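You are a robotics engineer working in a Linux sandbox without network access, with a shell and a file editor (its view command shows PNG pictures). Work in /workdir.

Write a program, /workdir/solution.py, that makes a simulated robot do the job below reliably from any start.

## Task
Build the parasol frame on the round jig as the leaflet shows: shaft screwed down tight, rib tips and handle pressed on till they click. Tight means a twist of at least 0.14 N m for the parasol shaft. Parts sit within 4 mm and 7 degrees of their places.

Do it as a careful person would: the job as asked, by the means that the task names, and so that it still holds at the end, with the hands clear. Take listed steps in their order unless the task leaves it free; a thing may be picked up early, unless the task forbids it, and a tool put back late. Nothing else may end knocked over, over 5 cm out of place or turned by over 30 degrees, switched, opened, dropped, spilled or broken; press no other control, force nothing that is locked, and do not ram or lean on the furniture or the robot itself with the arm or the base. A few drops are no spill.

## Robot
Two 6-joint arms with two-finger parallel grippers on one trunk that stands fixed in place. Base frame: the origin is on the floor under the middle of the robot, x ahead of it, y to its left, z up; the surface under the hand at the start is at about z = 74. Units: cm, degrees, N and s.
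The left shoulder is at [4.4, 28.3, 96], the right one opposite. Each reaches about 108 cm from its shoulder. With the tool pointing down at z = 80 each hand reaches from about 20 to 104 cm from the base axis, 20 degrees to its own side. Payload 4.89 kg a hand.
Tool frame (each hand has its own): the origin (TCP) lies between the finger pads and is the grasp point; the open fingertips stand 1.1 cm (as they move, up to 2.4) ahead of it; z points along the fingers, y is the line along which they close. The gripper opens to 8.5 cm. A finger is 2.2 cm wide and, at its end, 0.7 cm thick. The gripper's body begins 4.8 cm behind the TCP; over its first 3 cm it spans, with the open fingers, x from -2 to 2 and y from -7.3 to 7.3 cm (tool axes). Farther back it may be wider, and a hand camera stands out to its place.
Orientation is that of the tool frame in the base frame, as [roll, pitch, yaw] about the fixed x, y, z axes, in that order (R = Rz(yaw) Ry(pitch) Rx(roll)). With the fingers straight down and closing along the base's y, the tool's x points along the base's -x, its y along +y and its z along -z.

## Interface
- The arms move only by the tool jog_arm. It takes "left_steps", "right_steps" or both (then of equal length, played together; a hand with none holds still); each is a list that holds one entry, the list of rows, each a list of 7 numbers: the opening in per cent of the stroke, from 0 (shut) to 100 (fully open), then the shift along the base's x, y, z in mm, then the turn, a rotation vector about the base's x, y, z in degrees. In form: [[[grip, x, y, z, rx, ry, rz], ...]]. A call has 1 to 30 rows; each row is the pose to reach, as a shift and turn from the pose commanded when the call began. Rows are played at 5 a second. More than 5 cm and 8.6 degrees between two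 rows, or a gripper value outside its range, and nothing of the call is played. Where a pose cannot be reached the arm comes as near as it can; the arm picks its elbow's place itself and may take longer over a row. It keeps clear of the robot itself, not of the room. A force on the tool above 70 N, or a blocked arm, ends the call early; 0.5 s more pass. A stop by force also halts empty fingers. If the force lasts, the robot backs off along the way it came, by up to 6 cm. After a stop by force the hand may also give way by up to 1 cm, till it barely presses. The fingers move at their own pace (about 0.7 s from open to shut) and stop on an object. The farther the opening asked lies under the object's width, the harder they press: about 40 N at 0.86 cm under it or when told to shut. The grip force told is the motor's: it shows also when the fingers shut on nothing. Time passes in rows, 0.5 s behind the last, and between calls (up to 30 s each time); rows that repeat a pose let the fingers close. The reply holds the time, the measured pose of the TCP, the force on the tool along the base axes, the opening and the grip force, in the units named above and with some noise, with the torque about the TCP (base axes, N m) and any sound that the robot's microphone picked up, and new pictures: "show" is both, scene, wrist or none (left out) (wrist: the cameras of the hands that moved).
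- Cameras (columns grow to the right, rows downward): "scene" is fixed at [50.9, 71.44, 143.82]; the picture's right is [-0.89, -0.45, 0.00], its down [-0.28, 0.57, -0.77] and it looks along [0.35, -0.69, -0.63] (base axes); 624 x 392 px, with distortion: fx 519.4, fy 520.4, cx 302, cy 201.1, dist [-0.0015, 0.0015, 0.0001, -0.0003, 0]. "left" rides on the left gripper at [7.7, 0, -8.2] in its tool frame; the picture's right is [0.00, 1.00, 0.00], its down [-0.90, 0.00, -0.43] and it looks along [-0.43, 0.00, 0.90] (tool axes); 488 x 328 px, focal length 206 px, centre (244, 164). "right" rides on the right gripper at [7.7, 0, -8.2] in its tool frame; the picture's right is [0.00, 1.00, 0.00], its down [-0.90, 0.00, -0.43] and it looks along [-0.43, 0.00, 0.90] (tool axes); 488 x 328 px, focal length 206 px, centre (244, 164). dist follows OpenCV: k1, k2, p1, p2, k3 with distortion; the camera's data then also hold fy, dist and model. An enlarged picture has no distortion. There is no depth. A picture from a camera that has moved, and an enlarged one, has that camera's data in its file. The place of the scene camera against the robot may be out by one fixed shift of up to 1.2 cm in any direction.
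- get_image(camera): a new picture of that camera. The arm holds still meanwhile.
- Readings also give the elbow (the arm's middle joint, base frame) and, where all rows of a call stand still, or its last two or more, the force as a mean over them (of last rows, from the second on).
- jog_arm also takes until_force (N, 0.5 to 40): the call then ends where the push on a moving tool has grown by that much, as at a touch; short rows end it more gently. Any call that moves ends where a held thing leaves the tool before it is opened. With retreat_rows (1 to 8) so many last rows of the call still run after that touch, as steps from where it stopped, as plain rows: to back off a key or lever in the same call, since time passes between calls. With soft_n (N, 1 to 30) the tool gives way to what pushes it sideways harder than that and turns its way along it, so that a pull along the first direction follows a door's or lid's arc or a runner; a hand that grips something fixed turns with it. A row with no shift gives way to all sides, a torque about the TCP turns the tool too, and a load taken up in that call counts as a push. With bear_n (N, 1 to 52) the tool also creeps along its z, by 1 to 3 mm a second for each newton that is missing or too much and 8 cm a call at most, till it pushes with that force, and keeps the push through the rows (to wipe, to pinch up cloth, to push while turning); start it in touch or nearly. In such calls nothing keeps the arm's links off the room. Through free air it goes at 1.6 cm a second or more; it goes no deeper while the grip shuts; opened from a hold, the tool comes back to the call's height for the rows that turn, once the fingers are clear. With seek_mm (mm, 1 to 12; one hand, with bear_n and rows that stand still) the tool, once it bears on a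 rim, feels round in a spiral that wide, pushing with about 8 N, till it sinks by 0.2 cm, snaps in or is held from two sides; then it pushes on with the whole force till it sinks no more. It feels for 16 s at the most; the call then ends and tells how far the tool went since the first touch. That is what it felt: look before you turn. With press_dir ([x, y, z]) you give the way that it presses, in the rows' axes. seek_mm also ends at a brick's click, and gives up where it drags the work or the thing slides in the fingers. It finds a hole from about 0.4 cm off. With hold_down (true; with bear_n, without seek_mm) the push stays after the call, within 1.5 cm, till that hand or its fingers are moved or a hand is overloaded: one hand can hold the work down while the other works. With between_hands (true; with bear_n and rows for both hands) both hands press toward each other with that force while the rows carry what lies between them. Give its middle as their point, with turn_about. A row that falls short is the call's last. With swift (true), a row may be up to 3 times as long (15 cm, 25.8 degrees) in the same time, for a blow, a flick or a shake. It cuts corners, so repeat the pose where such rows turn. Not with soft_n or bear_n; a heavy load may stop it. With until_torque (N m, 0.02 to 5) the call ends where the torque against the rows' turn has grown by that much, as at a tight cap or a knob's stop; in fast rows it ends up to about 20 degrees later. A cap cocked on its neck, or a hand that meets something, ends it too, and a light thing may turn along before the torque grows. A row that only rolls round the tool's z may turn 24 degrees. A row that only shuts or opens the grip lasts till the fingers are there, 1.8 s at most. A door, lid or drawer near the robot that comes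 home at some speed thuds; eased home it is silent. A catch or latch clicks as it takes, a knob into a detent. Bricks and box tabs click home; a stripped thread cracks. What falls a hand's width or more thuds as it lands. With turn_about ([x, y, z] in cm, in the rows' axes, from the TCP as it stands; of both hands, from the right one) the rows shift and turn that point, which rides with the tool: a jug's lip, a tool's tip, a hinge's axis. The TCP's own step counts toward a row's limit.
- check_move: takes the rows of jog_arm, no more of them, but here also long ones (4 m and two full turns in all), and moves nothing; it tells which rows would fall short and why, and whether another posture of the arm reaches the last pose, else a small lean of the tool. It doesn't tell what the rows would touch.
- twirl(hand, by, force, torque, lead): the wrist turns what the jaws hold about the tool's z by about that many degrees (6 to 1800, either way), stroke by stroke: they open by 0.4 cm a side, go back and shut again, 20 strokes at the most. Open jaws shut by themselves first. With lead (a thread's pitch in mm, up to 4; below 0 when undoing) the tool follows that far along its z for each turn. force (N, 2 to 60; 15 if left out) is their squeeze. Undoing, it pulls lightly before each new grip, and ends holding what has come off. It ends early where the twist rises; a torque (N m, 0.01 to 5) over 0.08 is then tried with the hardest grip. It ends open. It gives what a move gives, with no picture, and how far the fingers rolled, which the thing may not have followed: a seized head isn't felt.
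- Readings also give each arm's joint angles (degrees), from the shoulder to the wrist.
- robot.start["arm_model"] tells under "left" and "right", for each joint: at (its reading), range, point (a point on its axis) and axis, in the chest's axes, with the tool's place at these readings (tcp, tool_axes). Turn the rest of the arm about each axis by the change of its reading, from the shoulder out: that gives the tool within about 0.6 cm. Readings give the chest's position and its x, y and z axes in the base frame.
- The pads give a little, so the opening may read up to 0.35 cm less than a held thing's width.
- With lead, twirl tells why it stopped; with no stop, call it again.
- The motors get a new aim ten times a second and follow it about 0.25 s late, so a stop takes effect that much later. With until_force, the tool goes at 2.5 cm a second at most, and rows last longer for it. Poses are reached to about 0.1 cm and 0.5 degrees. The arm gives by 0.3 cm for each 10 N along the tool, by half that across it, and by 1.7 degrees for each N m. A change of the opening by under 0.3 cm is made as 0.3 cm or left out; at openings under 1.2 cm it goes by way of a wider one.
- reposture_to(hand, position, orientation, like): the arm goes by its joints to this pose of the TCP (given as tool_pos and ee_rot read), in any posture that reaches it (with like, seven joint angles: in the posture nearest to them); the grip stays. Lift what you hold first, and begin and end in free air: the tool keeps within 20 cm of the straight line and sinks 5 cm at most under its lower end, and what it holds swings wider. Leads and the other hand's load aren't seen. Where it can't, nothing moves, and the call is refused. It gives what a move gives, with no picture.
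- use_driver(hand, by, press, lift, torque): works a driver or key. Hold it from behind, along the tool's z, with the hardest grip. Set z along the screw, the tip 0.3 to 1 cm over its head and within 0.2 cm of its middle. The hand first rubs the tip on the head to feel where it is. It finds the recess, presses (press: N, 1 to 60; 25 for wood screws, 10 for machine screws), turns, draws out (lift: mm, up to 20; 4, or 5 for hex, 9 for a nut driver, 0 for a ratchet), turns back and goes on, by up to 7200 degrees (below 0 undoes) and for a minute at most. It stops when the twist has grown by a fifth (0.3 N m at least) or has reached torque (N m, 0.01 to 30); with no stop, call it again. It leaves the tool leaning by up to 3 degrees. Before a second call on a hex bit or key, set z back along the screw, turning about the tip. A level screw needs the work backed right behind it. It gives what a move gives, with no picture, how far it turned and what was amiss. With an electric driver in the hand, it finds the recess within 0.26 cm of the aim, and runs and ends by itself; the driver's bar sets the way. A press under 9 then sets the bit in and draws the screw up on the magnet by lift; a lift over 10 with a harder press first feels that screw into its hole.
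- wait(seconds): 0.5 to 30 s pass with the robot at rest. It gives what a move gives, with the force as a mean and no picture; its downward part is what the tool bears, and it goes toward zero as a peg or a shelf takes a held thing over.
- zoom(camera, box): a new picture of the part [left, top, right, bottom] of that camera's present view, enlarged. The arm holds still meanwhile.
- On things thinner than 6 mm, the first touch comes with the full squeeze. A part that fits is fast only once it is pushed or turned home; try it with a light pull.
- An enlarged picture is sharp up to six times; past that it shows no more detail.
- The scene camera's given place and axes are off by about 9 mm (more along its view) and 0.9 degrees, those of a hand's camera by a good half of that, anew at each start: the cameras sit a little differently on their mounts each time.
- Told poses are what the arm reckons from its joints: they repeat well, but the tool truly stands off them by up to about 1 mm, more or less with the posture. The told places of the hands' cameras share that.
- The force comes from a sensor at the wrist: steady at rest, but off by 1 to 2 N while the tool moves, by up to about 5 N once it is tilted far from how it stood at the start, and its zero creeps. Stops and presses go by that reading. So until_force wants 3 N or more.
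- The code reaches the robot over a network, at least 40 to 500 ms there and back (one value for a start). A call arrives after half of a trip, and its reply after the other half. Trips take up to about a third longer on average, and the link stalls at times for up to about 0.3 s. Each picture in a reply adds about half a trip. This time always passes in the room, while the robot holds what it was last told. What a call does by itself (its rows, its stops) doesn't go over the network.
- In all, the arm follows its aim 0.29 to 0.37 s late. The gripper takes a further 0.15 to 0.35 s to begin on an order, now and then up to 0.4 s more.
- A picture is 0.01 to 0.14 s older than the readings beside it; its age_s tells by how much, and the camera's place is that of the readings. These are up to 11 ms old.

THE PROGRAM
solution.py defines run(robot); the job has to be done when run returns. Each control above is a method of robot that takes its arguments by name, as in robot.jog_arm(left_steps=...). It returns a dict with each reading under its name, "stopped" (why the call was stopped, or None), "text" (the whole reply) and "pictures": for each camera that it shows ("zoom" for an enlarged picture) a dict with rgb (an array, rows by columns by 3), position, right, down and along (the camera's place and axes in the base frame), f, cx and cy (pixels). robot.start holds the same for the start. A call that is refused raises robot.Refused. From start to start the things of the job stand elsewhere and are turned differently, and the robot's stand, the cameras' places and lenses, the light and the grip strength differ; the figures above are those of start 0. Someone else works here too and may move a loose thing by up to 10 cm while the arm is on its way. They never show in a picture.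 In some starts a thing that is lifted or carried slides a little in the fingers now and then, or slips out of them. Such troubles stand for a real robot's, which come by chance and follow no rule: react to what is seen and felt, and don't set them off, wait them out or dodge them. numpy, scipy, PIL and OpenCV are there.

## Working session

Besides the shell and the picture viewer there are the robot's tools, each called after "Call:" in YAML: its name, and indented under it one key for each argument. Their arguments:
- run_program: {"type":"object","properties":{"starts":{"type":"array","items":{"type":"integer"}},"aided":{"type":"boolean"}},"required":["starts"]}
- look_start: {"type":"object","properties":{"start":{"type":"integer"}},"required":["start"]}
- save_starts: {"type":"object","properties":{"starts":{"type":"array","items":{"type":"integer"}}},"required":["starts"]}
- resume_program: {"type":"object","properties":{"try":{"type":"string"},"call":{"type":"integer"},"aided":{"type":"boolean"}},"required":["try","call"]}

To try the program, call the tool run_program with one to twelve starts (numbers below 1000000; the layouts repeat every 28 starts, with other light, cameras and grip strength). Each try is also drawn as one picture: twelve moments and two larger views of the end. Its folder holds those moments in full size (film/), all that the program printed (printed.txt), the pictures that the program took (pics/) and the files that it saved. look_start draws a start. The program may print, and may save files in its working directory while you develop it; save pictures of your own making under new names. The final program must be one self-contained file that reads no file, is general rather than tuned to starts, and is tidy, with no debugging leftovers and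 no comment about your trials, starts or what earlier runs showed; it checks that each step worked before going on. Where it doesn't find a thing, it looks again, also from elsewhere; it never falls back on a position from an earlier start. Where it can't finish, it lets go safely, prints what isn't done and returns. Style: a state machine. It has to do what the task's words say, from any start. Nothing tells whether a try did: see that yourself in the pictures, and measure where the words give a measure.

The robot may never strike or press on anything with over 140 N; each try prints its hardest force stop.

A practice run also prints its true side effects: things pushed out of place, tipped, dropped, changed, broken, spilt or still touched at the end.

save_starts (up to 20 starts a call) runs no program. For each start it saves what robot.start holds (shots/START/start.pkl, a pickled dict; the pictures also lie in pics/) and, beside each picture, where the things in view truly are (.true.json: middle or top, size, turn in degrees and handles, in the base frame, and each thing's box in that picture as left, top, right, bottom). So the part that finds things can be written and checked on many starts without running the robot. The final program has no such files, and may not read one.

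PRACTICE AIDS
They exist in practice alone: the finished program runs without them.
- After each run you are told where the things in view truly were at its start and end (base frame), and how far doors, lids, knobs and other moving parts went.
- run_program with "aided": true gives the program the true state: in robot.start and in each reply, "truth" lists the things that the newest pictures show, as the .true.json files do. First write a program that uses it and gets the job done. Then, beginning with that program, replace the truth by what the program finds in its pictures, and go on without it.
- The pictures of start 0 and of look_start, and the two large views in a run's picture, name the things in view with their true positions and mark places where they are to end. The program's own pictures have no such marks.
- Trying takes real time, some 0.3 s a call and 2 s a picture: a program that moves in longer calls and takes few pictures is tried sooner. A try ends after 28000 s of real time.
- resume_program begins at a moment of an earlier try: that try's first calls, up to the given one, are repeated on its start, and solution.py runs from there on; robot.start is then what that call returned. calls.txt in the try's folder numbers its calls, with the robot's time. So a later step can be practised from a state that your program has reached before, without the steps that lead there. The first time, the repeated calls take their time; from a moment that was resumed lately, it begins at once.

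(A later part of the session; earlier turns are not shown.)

View /workdir/tmp/m.png

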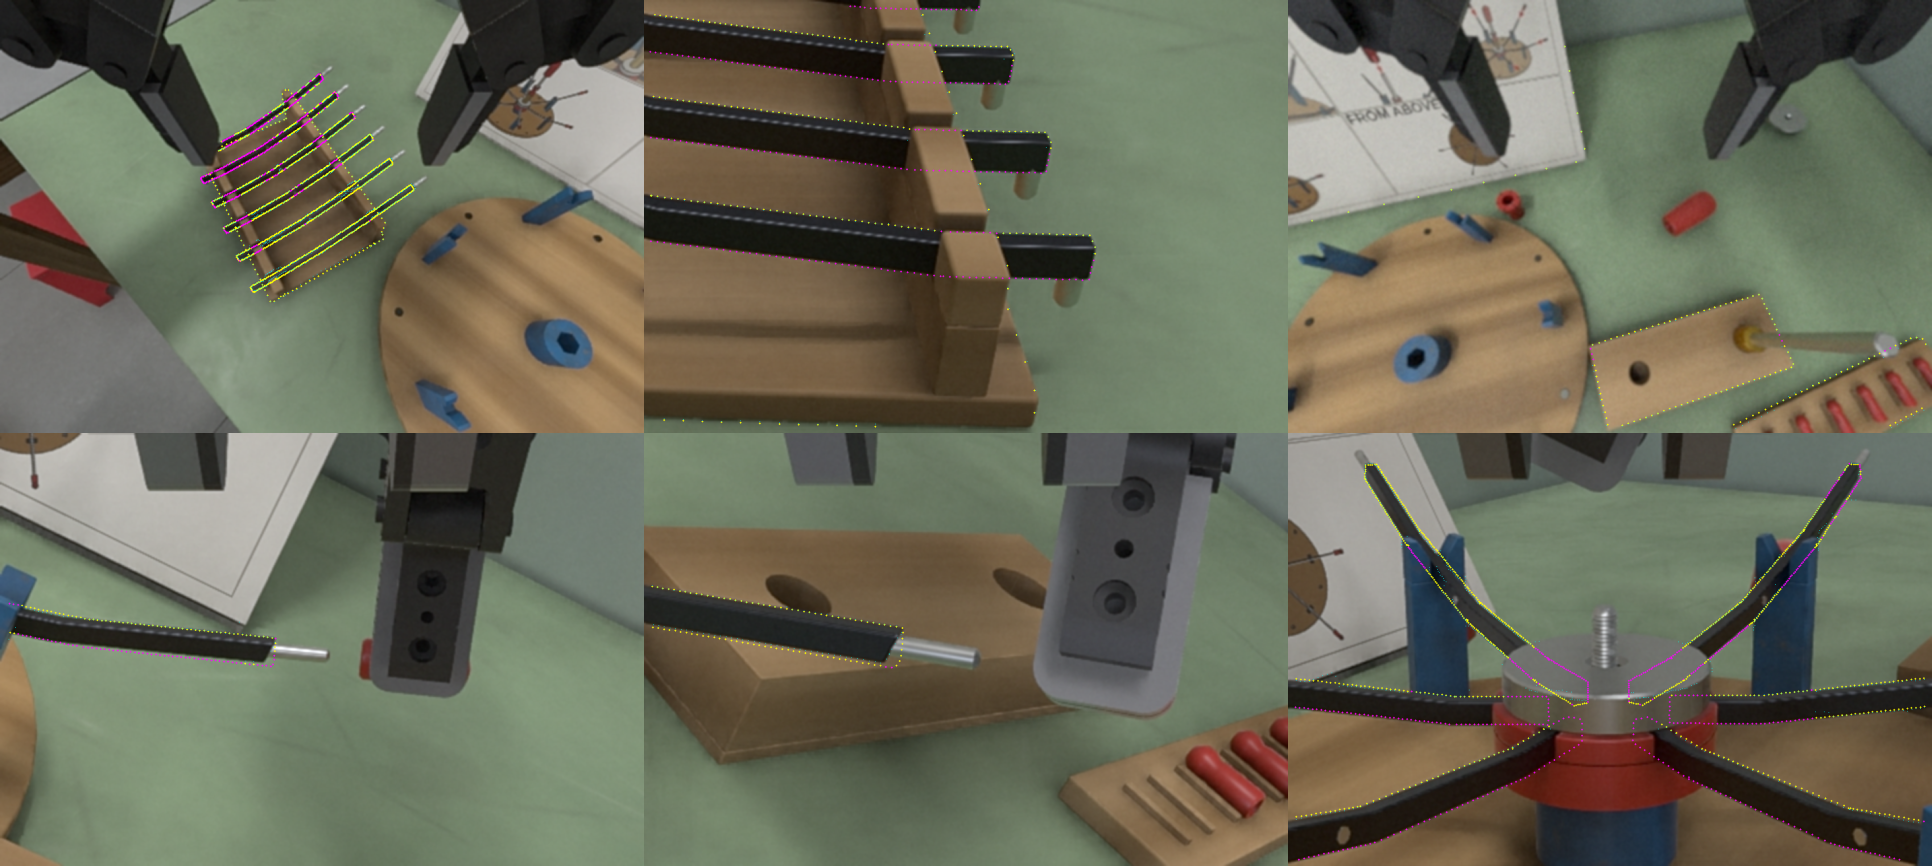

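```bash
cd /workdir && ls -la . src dev tools tmp runs && cat src/a_geometry.py src/b_robot_model.py
```

```text
.:
total 80
drwxr-xr-x 11 agent agent  4096 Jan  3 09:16 .
drwxr-xr-x 22 root  root   4096 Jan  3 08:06 ..
-rw-r--r--  1 agent agent    45 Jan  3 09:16 .gitignore
drwxr-xr-x  2 agent agent  4096 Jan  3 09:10 __pycache__
drwxr-xr-x  2 agent agent  4096 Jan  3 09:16 dev
drwxr-xr-x  2 agent agent  4096 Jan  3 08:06 pics
drwxr-xr-x 18 agent agent  4096 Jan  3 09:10 runs
drwxr-xr-x 16 agent agent  4096 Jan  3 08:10 shots
-rw-r--r--  1 agent agent 31707 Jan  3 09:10 solution.py
drwxr-xr-x  2 agent agent  4096 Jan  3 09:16 src
drwxr-xr-x  3 agent agent  4096 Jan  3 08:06 start0
drwxr-xr-x  2 agent agent  4096 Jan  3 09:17 tmp
drwxr-xr-x  2 agent agent  4096 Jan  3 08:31 tools

dev:
total 80
drwxr-xr-x  2 agent agent 4096 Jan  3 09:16 .
drwxr-xr-x 11 agent agent 4096 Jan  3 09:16 ..
-rw-r--r--  1 agent agent 2309 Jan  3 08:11 base0.py
-rw-r--r--  1 agent agent 1698 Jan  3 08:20 cal0.py
-rw-r--r--  1 agent agent 1767 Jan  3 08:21 cal1.py
-rw-r--r--  1 agent agent 1776 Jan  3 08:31 e1.py
-rw-r--r--  1 agent agent 1724 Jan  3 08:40 e2.py
-rw-r--r--  1 agent agent 1050 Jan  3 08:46 e3.py
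-rw-r--r--  1 agent agent 1794 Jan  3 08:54 e4.py
-rw-r--r--  1 agent agent 2060 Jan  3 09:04 e5.py
-rw-r--r--  1 agent agent 1687 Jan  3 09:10 e6.py
-rw-r--r--  1 agent agent 4085 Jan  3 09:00 exp.py
-rw-r--r--  1 agent agent 2211 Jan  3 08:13 kin0.py
-rw-r--r--  1 agent agent 1975 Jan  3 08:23 meas.py
-rw-r--r--  1 agent agent  735 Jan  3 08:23 meas2.py
-rw-r--r--  1 agent agent 1270 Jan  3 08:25 meas3.py
-rw-r--r--  1 agent agent 1093 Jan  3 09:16 off.py
-rw-r--r--  1 agent agent 1862 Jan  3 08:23 rot.py
-rw-r--r--  1 agent agent 5131 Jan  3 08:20 vis0.py

runs:
total 72
drwxr-xr-x 18 agent agent 4096 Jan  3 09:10 .
drwxr-xr-x 11 agent agent 4096 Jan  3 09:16 ..
drwxr-xr-x  4 agent agent 4096 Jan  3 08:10 002_start0
drwxr-xr-x  4 agent agent 4096 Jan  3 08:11 003_start0
drwxr-xr-x  4 agent agent 4096 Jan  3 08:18 004_start0
drwxr-xr-x  4 agent agent 4096 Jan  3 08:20 005_start0
drwxr-xr-x  4 agent agent 4096 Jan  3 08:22 006_start0
drwxr-xr-x  4 agent agent 4096 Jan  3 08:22 006_start1
drwxr-xr-x  4 agent agent 4096 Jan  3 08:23 006_start2
drwxr-xr-x  4 agent agent 4096 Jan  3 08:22 006_start8
drwxr-xr-x  4 agent agent 4096 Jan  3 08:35 007_start0
drwxr-xr-x  4 agent agent 4096 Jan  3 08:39 008_start0
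drwxr-xr-x  4 agent agent 4096 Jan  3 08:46 009_start0
drwxr-xr-x  4 agent agent 4096 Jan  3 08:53 010_start0
drwxr-xr-x  4 agent agent 4096 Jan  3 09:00 011_start0
drwxr-xr-x  4 agent agent 4096 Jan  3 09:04 012_start0
drwxr-xr-x  4 agent agent 4096 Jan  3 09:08 013_start0
drwxr-xr-x  4 agent agent 4096 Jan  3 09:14 014_start0

src:
total 60
drwxr-xr-x  2 agent agent 4096 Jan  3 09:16 .
drwxr-xr-x 11 agent agent 4096 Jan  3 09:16 ..
-rw-r--r--  1 agent agent 7287 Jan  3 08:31 a_geometry.py
-rw-r--r--  1 agent agent 4285 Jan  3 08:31 b_robot_model.py
-rw-r--r--  1 agent agent 1215 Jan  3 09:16 c_colours.py
-rw-r--r--  1 agent agent 4271 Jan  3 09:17 d_parts.py
-rw-r--r--  1 agent agent 9436 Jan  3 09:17 e_vision.py
-rw-r--r--  1 agent agent 8109 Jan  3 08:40 f_motion.py
-rw-r--r--  1 agent agent 3679 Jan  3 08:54 g_planning.py

tmp:
total 9128
drwxr-xr-x  2 agent agent    4096 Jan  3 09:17 .
drwxr-xr-x 11 agent agent    4096 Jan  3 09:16 ..
-rw-r--r--  1 agent agent     797 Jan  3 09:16 c1.py
-rw-r--r--  1 agent agent    1700 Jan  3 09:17 c2.py
-rw-r--r--  1 agent agent    2480 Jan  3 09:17 c3.py
-rw-r--r--  1 agent agent     485 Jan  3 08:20 cal0.pkl
-rw-r--r--  1 agent agent     549 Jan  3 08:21 cal1.pkl
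-rw-r--r--  1 agent agent     968 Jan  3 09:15 col.py
-rw-r--r--  1 agent agent    1379 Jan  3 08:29 kfit.py
-rw-r--r--  1 agent agent     510 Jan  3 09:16 lens0.pkl
-rw-r--r--  1 agent agent 1750292 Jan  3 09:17 m.png
-rw-r--r--  1 agent agent 2300184 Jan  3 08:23 m2.png
-rw-r--r--  1 agent agent 2442354 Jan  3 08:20 m_left.png
-rw-r--r--  1 agent agent 2802414 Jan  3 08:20 m_right.png

tools:
total 24
drwxr-xr-x  2 agent agent 4096 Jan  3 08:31 .
drwxr-xr-x 11 agent agent 4096 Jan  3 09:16 ..
-rwxr-xr-x  1 agent agent  208 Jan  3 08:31 mk.sh
-rw-r--r--  1 agent agent  827 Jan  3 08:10 mont.py
-rw-r--r--  1 agent agent 1090 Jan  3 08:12 ortho.py
-rw-r--r--  1 agent agent  468 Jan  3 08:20 showlog.py
"""Builds the parasol frame on its jig. Units: cm, degrees, N; poses are 4x4 matrices in the base frame."""
import itertools
from dataclasses import dataclass, field
from functools import cached_property, lru_cache
from typing import NamedTuple

import cv2
import numpy as np
from numpy.linalg import inv, norm
from scipy.optimize import least_squares
from scipy.sparse.csgraph import dijkstra
from scipy.spatial.transform import Rotation


class Trouble(Exception):
    """A step did not work; the message says what was seen or felt."""


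# ---------------------------------------------------------------- geometry

X, Y, Z = np.eye(3)


def frame(position=(0, 0, 0), axes=np.eye(3)):
    position, axes = np.asarray(position, float), np.asarray(axes, float)
    pose = np.zeros(np.broadcast_shapes(position.shape[:-1], axes.shape[:-2]) + (4, 4))
    pose[..., :3, :3], pose[..., :3, 3], pose[..., 3, 3] = axes, position, 1
    return pose


def shift(x=0.0, y=0.0, z=0.0):
    return frame((x, y, z))


def turn(axis, degrees):
    return frame(axes=Rotation.from_rotvec(np.multiply.outer(degrees, axis), degrees=True).as_matrix())


def twist(six):
    """Pose from a shift and a rotation vector."""
    return frame(six[:3], cv2.Rodrigues(np.radians(six[3:6]))[0])


def rotation_vector(axes):
    return Rotation.from_matrix(axes).as_rotvec(degrees=True)


def origin(pose):
    return pose[..., :3, 3]


def heading(vector):
    return np.degrees(np.arctan2(vector[1], vector[0]))


def unit(vectors):
    return vectors / np.maximum(norm(vectors, axis=-1, keepdims=True), 1e-9)


def angle_between(a, b):
    return np.degrees(np.arccos(np.clip((unit(a) * unit(b)).sum(-1), -1, 1)))


def apply(pose, points):
    points = np.asarray(points, float)
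    if points.ndim == 1:
        return pose[..., :3, :3] @ points + origin(pose)
    return points @ np.swapaxes(pose[..., :3, :3], -1, -2) + pose[..., None, :3, 3]


def difference(target, pose):
    """Shift and rotation vector, in base axes, that lead from pose to target."""
    return origin(target) - origin(pose), rotation_vector(target[..., :3, :3] @ np.swapaxes(pose[..., :3, :3], -1, -2))


def about(point, motion):
    """The motion carried out round a point instead of round the origin."""
    return frame(point) @ motion @ frame(-np.asarray(point, float))


class Solid(NamedTuple):
    """A box whose upright edges are rounded outward by `radius`; with no width of its own it is a cylinder."""
    pose: np.ndarray
    half: np.ndarray
    radius: float

    @property
    def extent(self):
        return self.half + [self.radius, self.radius, 0]


def block(xs, ys, zs):
    bounds = np.array([xs, ys, zs], float)
    return Solid(frame(bounds.mean(1)), np.ptp(bounds, axis=1) / 2, 0.0)


def drum(radius, bottom, top):
    return Solid(shift(z=(bottom + top) / 2), np.array([0, 0, (top - bottom) / 2]), radius)


def capsule(a, b, radius):
    """A cylinder that holds all points within `radius` of the line from a to b."""
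    axes = Rotation.align_vectors(b - a, Z)[0].as_matrix()
    return Solid(frame((a + b) / 2, axes), np.array([0, 0, norm(b - a) / 2 + radius]), radius)


def beam(a, b, width, height):
    """A bar between two points of the x-z plane."""
    a, b = np.array([a[0], 0, a[1]]), np.array([b[0], 0, b[1]])
    pose = frame((a + b) / 2) @ turn(Y, -heading((b - a)[[0, 2]]))
    return Solid(pose, np.array([norm(b - a), width, height]) / 2, 0.0)


def moved(pose, solids):
    return [solid._replace(pose=pose @ solid.pose) for solid in solids]


def corners(xs, ys, zs):
    return np.array(list(itertools.product(xs, ys, zs)), float)


def ring(radius, height, count=48):
    angles = np.arange(count) * 2 * np.pi / count
    return np.stack([radius * np.cos(angles), radius * np.sin(angles), np.full(count, float(height))], 1)


def lathe(*profile, count=48):
    """Convex slices of a turned body, from (radius, height) pairs."""
    return [np.vstack([ring(*a, count), ring(*b, count)]) for a, b in zip(profile, profile[1:])]


def vertices(solid):
    if solid.radius:
        return apply(solid.pose, lathe((solid.radius, -solid.half[2]), (solid.radius, solid.half[2]), count=16)[0])
    return apply(solid.pose, corners(*zip(-solid.half, solid.half)))


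def balls(solids):
    """Rows of (x, y, z, radius) that fill the solids."""
    rows = []
    for solid in solids:
        radius = solid.extent.min()
        spans = solid.extent - radius
        centres = corners(*(np.linspace(-s, s, int(np.ceil(1.2 * s / radius)) + 1) for s in spans))
        if solid.radius > radius:
            centres = ring(spans[0], 0, int(np.ceil(4 * spans[0] / radius)) + 3)
        rows += [(*centre, radius) for centre in apply(solid.pose, centres)]
        if not solid.radius:
            rows += [(*corner, 0.0) for corner in vertices(solid)]
    return np.array(rows)


def gaps(solids, centres, radii, cap=3.0):
    """Distance from each ball to the nearest solid, `cap` at the most."""
    points = centres.reshape(-1, 3).astype(np.float32)
    radii = np.broadcast_to(radii, centres.shape[:-1]).ravel().astype(np.float32)
    order = np.argsort(points[:, 2] - radii)
    points, radii = points[order], radii[order]
    bottoms = points[:, 2] - radii - cap
    low = np.minimum.accumulate(points - radii[:, None]) - cap
    high = np.maximum.accumulate(points + radii[:, None]) + cap
    nearest = np.full(len(points), cap, np.float32)
    for solid in solids:
        axes, middle = solid.pose[:3, :3].astype(np.float32), origin(solid.pose).astype(np.float32)
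        size = np.abs(axes) @ solid.extent
        n = np.searchsorted(bottoms, np.float32(middle[2] + size[2]))
        if n == 0 or (middle + size < low[n - 1]).any() or (middle - size > high[n - 1]).any():
            continue
        x, y, z = np.abs(axes.T @ (points[:n] - middle).T) - solid.half[:, None].astype(np.float32)
        flat = np.hypot(np.maximum(x, 0), np.maximum(y, 0)) + np.minimum(np.maximum(x, y), 0) - solid.radius
        full = np.hypot(np.maximum(flat, 0), np.maximum(z, 0)) + np.minimum(np.maximum(flat, z), 0)
        nearest[:n] = np.minimum(nearest[:n], full - radii[:n])
    result = np.empty_like(nearest)
    result[order] = nearest
    return result.reshape(centres.shape[:-1])


def hidden(solids, eyes, points, margin=0.0):
    """Whether a solid, grown by `margin`, lies on the line from each eye to its point."""
    eyes, points = np.broadcast_arrays(eyes, points)
    result = np.zeros(points.shape[:-1], bool)
    for solid in solids:
        start = (eyes - origin(solid.pose)) @ solid.pose[:3, :3]
        way = (points - eyes) @ solid.pose[:3, :3] + 1e-9
        middle, spread = -start / way, (solid.extent + margin) / np.abs(way)
        enter, leave = np.maximum((middle - spread).max(-1), 0), np.minimum((middle + spread).min(-1), 1)
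        if solid.radius:
            speed = (way[..., :2] ** 2).sum(-1)
            closest = -(start[..., :2] * way[..., :2]).sum(-1) / speed
            room = closest ** 2 - ((start[..., :2] ** 2).sum(-1) - (solid.radius + margin) ** 2) / speed
            chord = np.sqrt(np.maximum(room, 0))
            enter, leave = np.maximum(enter, closest - chord), np.minimum(leave, closest + chord)
        result |= enter < leave
    return result
# ---------------------------------------------------------------- model of the arms

UPPER_ARM, FOREARM, WRIST_SIDE, WRIST_AHEAD, HAND_LENGTH = 42.5, 39.2, 13.4, 10.0, 24.2
JOINT_LOW = np.array([-100, -50, 7, -62, 14, -171.0])
JOINT_HIGH = np.array([100, 108, 150, 268, 166, 171.0])
JOINT_LEVER = np.array([1.4, 1.4, 0.8, 0.45, 0.42, 0.2])
STROKE = 8.5
DOWN = frame(axes=np.diag([-1.0, 1, -1]))


def shoulder(sign):
    """Where the first two joints meet; `sign` is +1 for the right arm and -1 for the left."""
    return np.array([6.0, -42.0 * sign, 96.0])


def forward(sign, joints):
    """Tool poses, and the links as (end, end, radius), for rows of joint angles."""
    q = np.moveaxis(np.radians(joints), -1, 0)[..., None]
    outward = X * np.cos(q[0]) + Y * np.sin(sign * q[0])
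    inward = sign * np.cross(Z, outward)

    def leaning(angle):
        return outward * np.sin(angle) + Z * np.cos(angle)

    pitch = q[1] + q[2] - q[3] + np.pi / 2
    ahead = leaning(pitch)
    z = leaning(pitch + np.pi / 2) * np.sin(q[4]) + inward * np.cos(q[4])
    x = -ahead * np.cos(q[5]) - np.cross(z, ahead) * np.sin(sign * q[5])
    elbow = shoulder(sign) + UPPER_ARM * leaning(q[1])
    wrist = elbow + FOREARM * leaning(q[1] + q[2])
    knuckle = wrist + WRIST_SIDE * inward
    pose = frame(knuckle + WRIST_AHEAD * ahead + HAND_LENGTH * z, np.stack([x, np.cross(z, x), z], -1))
    return pose, [(shoulder(sign) + 13.8 * inward, elbow + 13.8 * inward, 7.0), (elbow, elbow + 14 * inward, 7.5),
                  (elbow, wrist, 5.2), (wrist - 2 * inward, knuckle, 5.0),
                  (knuckle - 2.2 * ahead, knuckle + WRIST_AHEAD * ahead, 4.8)]


def inverse(sign, poses):
    """Joint angles with the elbow up for tool poses; NaN where a pose is out of reach."""
    x, z = poses[..., :3, 0], poses[..., :3, 2]
    flange = origin(poses) - HAND_LENGTH * z - shoulder(sign)
    with np.errstate(invalid="ignore", divide="ignore"):
        pan = np.arctan2(flange[..., 1], flange[..., 0]) - sign * np.arcsin(WRIST_SIDE / norm(flange[..., :2], axis=-1))
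        outward = np.stack([np.cos(pan), np.sin(pan), 0 * pan], -1)
        across = np.cross(Z, outward)
        ahead = unit(np.cross(z, across))
        wrist = flange - WRIST_AHEAD * ahead
        far, up = (wrist * outward).sum(-1), wrist[..., 2]
        bend = np.arccos((far ** 2 + up ** 2 - UPPER_ARM ** 2 - FOREARM ** 2) / (2 * UPPER_ARM * FOREARM))
        lift = np.arctan2(far, up) - np.arctan2(FOREARM * np.sin(bend), UPPER_ARM + FOREARM * np.cos(bend))
        pitch = lift + bend + np.pi / 2 - np.arctan2((ahead * outward).sum(-1), ahead[..., 2])
        swing = np.arccos(sign * (z * across).sum(-1))
        roll = sign * np.arctan2(-(x * np.cross(z, ahead)).sum(-1), -(x * ahead).sum(-1))
        joints = np.degrees(np.stack([sign * pan, lift, bend, pitch, swing, roll], -1))
        allowed = ((joints > JOINT_LOW) & (joints < JOINT_HIGH)).all(-1, keepdims=True)
    return np.where(allowed, joints, np.nan)


def strain(joints):
    """Cost of a posture, rising toward the ends of the joints' ranges; infinite out of reach."""
    room = np.minimum(joints - JOINT_LOW, JOINT_HIGH - joints)
    cost = (np.maximum(1 - room / [20, 20, 32, 25, 35, 15], 0) ** 2) @ [3, 3, 6, 3, 3, 3]
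    return np.nan_to_num(cost, nan=np.inf)


def fingertip(width):
    """How far the fingertips stand ahead of the TCP at an opening."""
    return np.sqrt(5.75 ** 2 - (width / 2 - 0.55) ** 2) - 3.35


def hand_solids(width):
    """The hand in the tool frame; the first two solids are the pads."""
    tip, face = fingertip(width), width / 2
    finger = [block((-1.1, 1.1), (face, face + 0.7), (tip - 3.75, tip)),
              block((-0.75, 0.75), (face + 0.4, face + 1.3), (tip - 3.75, tip - 0.6)),
              block((-1.95, 1.95), (face + 0.3, face + 3.1), (tip - 6.2, tip - 3.75)),
              block((-1.6, 1.6), (3.0, 6.3 + face / 4.25), (-9.0, -4.8))]
    body = [block((-2, 2), (-4.2, 4.2), (-10, -4.8)), drum(4.0, -31.0, -8.5), block((-5.5, -3), (-1.7, 1.7), (-12, -8)),
            beam((3.5, -12.0), (9.6, -9.0), 3.0, 2.4)]
    return [half for solid in finger for half in (solid, *moved(turn(Z, 180), [solid]))] + body


@lru_cache(maxsize=None)
def hand_balls(width):
    return balls(hand_solids(width))
```

```bash
cd /workdir && cat src/c_colours.py src/d_parts.py
```

```text
# ---------------------------------------------------------------- colours
# Each function tells, from 0 to 1, how well balanced (r, g, b) values fit a material.

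TABLE_COLOUR = np.array([98.0, 115.0, 89.0])


def ramp(value, zero, one):
    return np.clip((value - zero) / (one - zero), 0, 1)


def red(r, g, b):
    return ramp(r / np.maximum(g, b), 1.2, 1.6) * ramp((r - g) / np.maximum(r - b, 1), 0.62, 0.8)


def blue(r, g, b):
    return ramp(b / r, 1.2, 1.6) * ramp(b / g, 1.0, 1.2)


def green(r, g, b):
    return ramp(g / r, 1.03, 1.11) * ramp(b / g, 0.91, 0.84)


def wood(r, g, b):
    return ramp(r / g, 1.03, 1.17) * ramp(b / g, 0.92, 0.82) * ramp(b / g, 0.35, 0.5) * (1 - red(r, g, b))


def brass(r, g, b):
    return ramp(b / g, 0.55, 0.42) * ramp(r / g, 1.7, 1.45) * ramp(g, 20, 35)


def steel(r, g, b):
    return ramp(b / g, 0.82, 0.9) * ramp(np.abs(r / g - 1), 0.2, 0.12) * ramp(g, 35, 55)


def paper(r, g, b):
    return ramp(r / g, 0.92, 0.98) * ramp(b / g, 0.8, 0.88) * ramp(g, 35, 55)


def black(r, g, b):
    return ramp(g, 105, 75) * ramp(b / np.maximum(r, g), 0.8, 0.9) * ramp(b / r, 1.55, 1.3)


def likeness(material, colours):
    return material(*np.moveaxis(colours + 3, -1, 0))
# ---------------------------------------------------------------- models of the things


class Station(NamedTuple):
    """A place to grip: the pads close along its y, and the untilted tool points along its -z."""
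    pose: np.ndarray
    width: float
    cost: float = 0.0


@dataclass(eq=False)
class Kind:
    """Solids for keeping clear, and convex pieces by material for seeing.

    A part's origin lies at the end that goes in first, and it is fitted along its -z.
    """
    name: str
    solids: list
    shapes: dict
    stations: list = field(default_factory=list)
    detail: int = 90

    @cached_property
    def balls(self):
        return balls(self.solids)

    @cached_property
    def middle(self):
        return (self.balls[:, :3].min(0) + self.balls[:, :3].max(0)) / 2


RIB_PIN = np.array([1.68, 3.85])
RIB_LINE = np.array([(1.42, 4.675), (3.6, 4.675), (8.1, 5.2), (13.0, 6.57), (17.2, 8.27)]) - RIB_PIN
RIB_BARS = [beam(a, b, 0.4, 0.55) for a, b in zip(RIB_LINE, RIB_LINE[1:])]
RIB_END = shift(RIB_LINE[-1, 0], 0, RIB_LINE[-1, 1]) @ turn(Y, 68)
SPIGOT = 1.38


def rib_point(radius):
    return shift(radius - RIB_PIN[0], 0, np.interp(radius - RIB_PIN[0], *RIB_LINE.T))


FORKS = turn(Z, 30 + 60 * np.arange(6))
FORK_SPAN = (10.78, 11.52)
FORK_PIECES = [corners(FORK_SPAN, (-0.88, 0.88), (1.2, 5.6))] + [
    np.vstack([corners(FORK_SPAN, (0.25 * s, 0.88 * s), (5.6, 6.25)), corners(FORK_SPAN, (0.62 * s, 0.88 * s), [6.9])])
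    for s in (-1, 1)]
JIG = Kind("jig", [drum(13.5, 0, 1.2), drum(1.7, 1.2, 3.4)]
           + [s for fork in FORKS for s in moved(fork, [block(FORK_SPAN, (-0.88, 0.88), (1.2, 6.9))])],
           {blue: lathe((1.7, 1.2), (1.7, 3.4)) + [apply(fork, piece) for fork in FORKS for piece in FORK_PIECES],
            wood: lathe((13.5, 0), (13.5, 1.2), count=120)}, detail=200)

CROWN_RIM = np.array([(r * np.cos(a), r * np.sin(a), z) for r in (2.0, 2.6) for z in (2.8, 3.37)
                      for a in np.linspace(0.28 / r, np.pi / 3 - 0.28 / r, 7)])
CROWN = Kind("crown", [drum(0.8, 0, 1.8), drum(2.6, 1.8, 3.4), drum(0.3, 3.4, 5.6)],
             {red: lathe((2.6, 1.82), (2.6, 2.8)) + list(apply(turn(Z, 60 * np.arange(6)), CROWN_RIM))
              + [apply(turn(Z, 30), lathe((0.8, 0.03), (0.8, 1.9), count=6)[0])]},
             [Station(shift(z=2.6), 5.2)], detail=160)
RIB = Kind("rib", RIB_BARS + [drum(0.2, 0, 0.6)] + moved(RIB_END, [drum(0.17, 0, SPIGOT)]),
           {black: [vertices(bar) for bar in RIB_BARS]}, [Station(rib_point(r), 0.4) for r in (5.2, 7, 9)], detail=130)
KEEPER = Kind("keeper", [drum(2.4, 0, 0.9)], {steel: lathe((2.38, 0.84), (2.38, 0.9))}, [Station(shift(z=0.5), 4.8)])
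SHAFT = Kind("shaft", [drum(1.0, 0, 4), drum(0.5, 4, 15)],
             {brass: lathe((1.0, 0), (1.0, 4)), steel: lathe((0.5, 4), (0.5, 15))}, [Station(shift(z=13.5), 1.0)])
RUNNER = Kind("runner", [drum(0.85, 0, 2.2), drum(1.2, 2.2, 3.2)],
              {red: lathe((0.85, 0), (0.83, 2.1), (1.16, 2.4), (1.16, 3.2))}, [Station(shift(z=2.8), 2.35)])
HANDLE = Kind("handle", [drum(1.35, 0, 2.7), drum(1.5, 2.7, 5.5)],
              {red: [np.vstack(lathe((1.2, 0), (1.28, 0.15), (1.47, 3.6), (1.47, 4.9), (1.2, 5.5)))]}, [Station(shift(z=4.0), 2.95)])
TIP = Kind("rib tip", [drum(0.5, 0, 2.55)],
           {red: [np.vstack(lathe((0.43, 0), (0.48, 0.08), (0.45, 1.3), (0.4, 1.68))),
                  np.vstack(lathe((0.4, 1.68), (0.5, 2.0), (0.49, 2.2), (0.41, 2.4), (0.2, 2.55)))]},
           [Station(shift(z=1.3), 1.0)])


def wooden(name, solids):
    return Kind(name, solids, {wood: [vertices(solid) for solid in solids]})


RACK = wooden("rack", [block((-8.1, 4.9), (-9.3, 9.3), (0, 0.5)), block((-7.25, -6.45), (-9.3, 9.3), (0, 2.8)),
                       block((3.25, 4.05), (-9.3, 9.3), (0, 4.7))])
STAND = wooden("stand", [block((-8, 8), (-3, 3), (0, 2.7))])
TRAY = wooden("tray", [block((-2.2, 2.2), (-10, 10), (0, 0.8))])
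LEAFLET = Kind("leaflet", moved(turn(Y, 30), [block((-0.3, 6), (-21.5, 21.5), (-1, 31))]),
               {paper: [apply(turn(Y, 30), corners((0, 0.2), (-21, 21), (0, 29.7)))]}, detail=160)


@dataclass(eq=False)
class Thing:
    kind: Kind
    pose: np.ndarray
    fitted: bool = False

    @property
    def solids(self):
        return moved(self.pose, self.kind.solids)
```

```bash
cd /workdir && cat src/e_vision.py
```

```text
# ---------------------------------------------------------------- matching models to pictures


@dataclass
class Lens:
    """Corrections for one hand camera: of its pose, its focal length and its colours."""
    mount: np.ndarray = field(default_factory=frame)
    scale: float = 1.0
    gain: np.ndarray = field(default_factory=lambda: np.ones(3))


class View:
    """A picture, its camera, and the solids of the robot as it stood."""

    def __init__(self, picture, lens, robot):
        self.lens, self.robot, self.raw = lens, robot, picture["rgb"]
        axes = np.column_stack([picture[name] for name in ("right", "down", "along")])
        self.told = frame(picture["position"], Rotation.from_matrix(axes).as_matrix())
        self.told_focal, self.centre = picture["f"], np.array([picture["cx"], picture["cy"]]) - 0.5
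        self.maps = {}

    @property
    def pose(self):
        return self.told @ self.lens.mount

    @property
    def focal(self):
        return self.told_focal * self.lens.scale

    @cached_property
    def rgb(self):
        return cv2.GaussianBlur((self.raw * self.lens.gain).astype(np.float32), (0, 0), 0.6)

    @cached_property
    def open(self):
        """Mask of the pixels that do not show the robot."""
        mask = np.ones(self.raw.shape[:2], np.uint8)
        for solid in self.robot:
            points = vertices(solid)
            ahead = apply(inv(self.pose), points)[:, 2] > 1.5
            if ahead.mean() > 0.5:
                cv2.fillConvexPoly(mask, cv2.convexHull(self.pixels(points[ahead]).astype(np.int32)), 0)
        return mask

    def pixels(self, points):
        local = apply(inv(self.pose), points)
        return self.centre + self.focal * local[..., :2] / np.maximum(local[..., 2:], 0.5)

    def within(self, pixels):
        return ((pixels > 4) & (pixels < np.array(self.raw.shape[1::-1]) - 5)).all(-1)

    def shows(self, material, points):
        """Likeness to a material where points fall in the picture; NaN where they are out of view."""
        if material not in self.maps:
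            values = np.where(self.open, likeness(material, self.rgb), np.nan)
            self.maps[material] = np.pad(values, 1, constant_values=np.nan)
        values = self.maps[material]
        pixels = np.clip(self.pixels(points) + 1.5, 0, np.array(values.shape[::-1]) - 1).astype(int)
        return values[pixels[..., 1], pixels[..., 0]]


def outline(pieces, pose, view, count):
    """Points on the outline of convex pieces, and the unit directions in which the outline faces there."""
    pieces = [apply(pose, piece) for piece in pieces]
    hulls = []
    for piece in pieces:
        pixels = view.pixels(piece)
        order = cv2.convexHull(pixels.astype(np.float32), returnPoints=False)[:, 0]
        sides = np.roll(pixels[order], -1, 0) - pixels[order]
        hulls.append((piece[order], np.roll(piece[order], -1, 0), pixels[order], sides[:, ::-1] * [1, -1]))
    starts, ends, _, outward = map(np.concatenate, zip(*hulls))
    along = np.r_[0, np.cumsum(norm(outward, axis=1) + 1e-6)]
    samples = count * min(len(pieces), 3)
    places = np.interp((np.arange(samples) + 0.5) / samples * along[-1], along, np.arange(len(along)))
    side = places.astype(int)
    points = starts[side] + (places - side)[:, None] * (ends - starts)[side]
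    outward = unit(outward[side])
    beyond = view.pixels(points) + 1.5 * outward
    free = np.all([(beyond @ normals.T > (normals * pixels).sum(1)).any(1) for _, _, pixels, normals in hulls], 0)
    facing = unit(np.cross(points - origin(view.pose), (ends - starts)[side]))
    facing *= np.sign(((facing @ view.pose[:3, :2]) * outward).sum(1))[:, None]
    return points[free], facing[free]


def find_edges(view, material, points, facing, reach):
    """How far outward of each outline point the material ends, in cm; NaN where no such edge is within reach."""
    pixels = view.pixels(points)
    way = 100 * (view.pixels(points + 0.01 * facing) - pixels)
    step = max(0.5 / np.median(norm(way, axis=1)), reach / 30)
    count = int(np.ceil(reach / step))
    offsets = step * np.arange(-count - 6, count + 7)
    grid = (pixels[:, None] + offsets[:, None] * way[:, None]).astype(np.float32)
    colours = cv2.remap(view.rgb, grid[..., 0], grid[..., 1], cv2.INTER_LINEAR, borderMode=cv2.BORDER_REPLICATE)
    inside = likeness(material, colours)
    contrast = norm(colours[:, 8:-4] - colours[:, 4:-8], axis=2)
    ending = inside[:, 2:-10] * np.maximum(1 - inside[:, 10:-2], 0.5 * ramp(contrast, 4, 14) * (material is steel))
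    best = (ending * (contrast + 10) * (1 - 0.5 * np.abs(offsets[6:-6]) / (count * step))).argmax(1)
    rows = np.arange(len(points))
    window = colours[rows[:, None], best[:, None] + np.arange(13)]
    inner, outer = window[:, :2].mean(1, keepdims=True), window[:, -2:].mean(1, keepdims=True)
    share = ((window - outer) * (inner - outer)).sum(2) / (((inner - outer) ** 2).sum(2) + 1e-6)
    found = offsets[best] + step * (np.clip(share, -0.2, 1.2).sum(1) - 0.5)
    return np.where(ending[rows, best] > 0.4, found, np.nan)


@dataclass(eq=False)
class Guess:
    """A pose to be refined. `slack` is how far it may shift along and turn about the axes of `pivot`."""
    kind: Kind
    pose: np.ndarray
    slack: tuple
    pivot: np.ndarray = None
    around: list = field(default_factory=list)
    support: float = 0.0
    seen: float = 0.0

    def __post_init__(self):
        if self.pivot is None:
            self.pivot = frame(apply(self.pose, self.kind.middle))

    def edges(self, view, drift, reach):
        """Visible outline points, their directions and distances to edges, and the visible share of the outline."""
        found, total = [(np.zeros((0, 3)), np.zeros((0, 3)), np.zeros(0))], 1e-6
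        eye = origin(view.pose)
        for material, pieces in self.kind.shapes.items():
            points, facing = outline(pieces, frame(drift) @ self.pose, view, self.kind.detail)
            total += len(points)
            toward = unit(eye - points)
            visible = view.within(view.pixels(points))
            if visible.any():
                visible &= ~hidden(self.around, eye, points + 0.3 * toward)
                visible &= ~hidden(view.robot, eye - 4 * toward, points - (15 if material is black else 0) * toward, 0.05)
            if visible.any():
                points, facing = points[visible], facing[visible]
                found.append((points, facing, find_edges(view, material, points, facing, reach)))
        points, facing, offsets = map(np.concatenate, zip(*found))
        return points, facing, offsets, len(points) / total


def leverage(pivot, points, facing):
    """How far outline points move outward for each cm and degree of motion in the pivot's axes."""
    return np.hstack([facing @ pivot[:3, :3], np.radians(np.cross(points - origin(pivot), facing) @ pivot[:3, :3])])


def refine(guesses, views, reach, drift=0.05, lens=None):
    """Moves the guesses till their outlines meet the edges in the views, and rates how well they do.

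    Each camera may stand off its told place by about `drift`. If a lens is given, it is corrected as well.
    """
    slack = np.r_[np.ravel([guess.slack for guess in guesses]), [drift] * 3 * len(views), [0.6] * 6, 0.01] + 1e-5
    state, first_view = np.zeros(len(slack)), 6 * len(guesses)
    for span in np.geomspace(reach, min(reach, 0.15), 4 if reach > 0.3 else 2):
        blocks = []
        for (i, guess), (j, view) in itertools.product(enumerate(guesses), enumerate(views)):
            place = slice(first_view + 3 * j, first_view + 3 * j + 3)
            points, facing, offsets, seen = guess.edges(view, state[place], span)
            points, facing, found = points[offsets == offsets], facing[offsets == offsets], offsets[offsets == offsets]
            rows = np.zeros((len(found), len(slack)))
            rows[:, 6 * i:6 * i + 6], rows[:, place] = leverage(guess.pivot, points, facing), facing
            if lens:
                rows[:, -7:-1] = -leverage(view.pose, points, facing)
                rows[:, -1] = -(facing @ view.pose[:3, 2]) * apply(inv(view.pose), points)[:, 2]
            blur = norm(points - origin(view.pose), axis=1) / view.focal
            blocks.append((rows, found, blur, np.full(len(found), seen / max(len(offsets), 1)), np.full(len(found), i),
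                           [(i, seen)]))
        rows, offsets, blur, shares, owners, seen = map(np.concatenate, zip(*blocks))
        step, noise = np.zeros(len(slack)), 0.025 + 0.4 * blur
        for spread in span / np.array([2, 3, 5, 8, 12]):
            weights = 30 * shares / noise ** 2 / (1 + ((offsets - rows @ step) / np.maximum(spread, noise)) ** 2) ** 1.5
            step = np.linalg.solve(rows.T * weights @ rows + np.diag(slack ** -2.0),
                                   rows.T @ (weights * offsets) - state / slack ** 2)
        state += step
        met = np.abs(offsets - rows @ step) < 2.5 * noise
        for i, guess in enumerate(guesses):
            motion = guess.pivot @ twist(step[6 * i:6 * i + 6]) @ inv(guess.pivot)
            guess.pose, guess.pivot = motion @ guess.pose, motion @ guess.pivot
            guess.seen = seen[seen[:, 0] == i, 1].sum()
            guess.support = shares[met & (owners == i)].sum() / max(guess.seen, 0.12)
        if lens:
            lens.mount, lens.scale = lens.mount @ twist(step[-7:-1]), lens.scale * (1 + step[-1])
```

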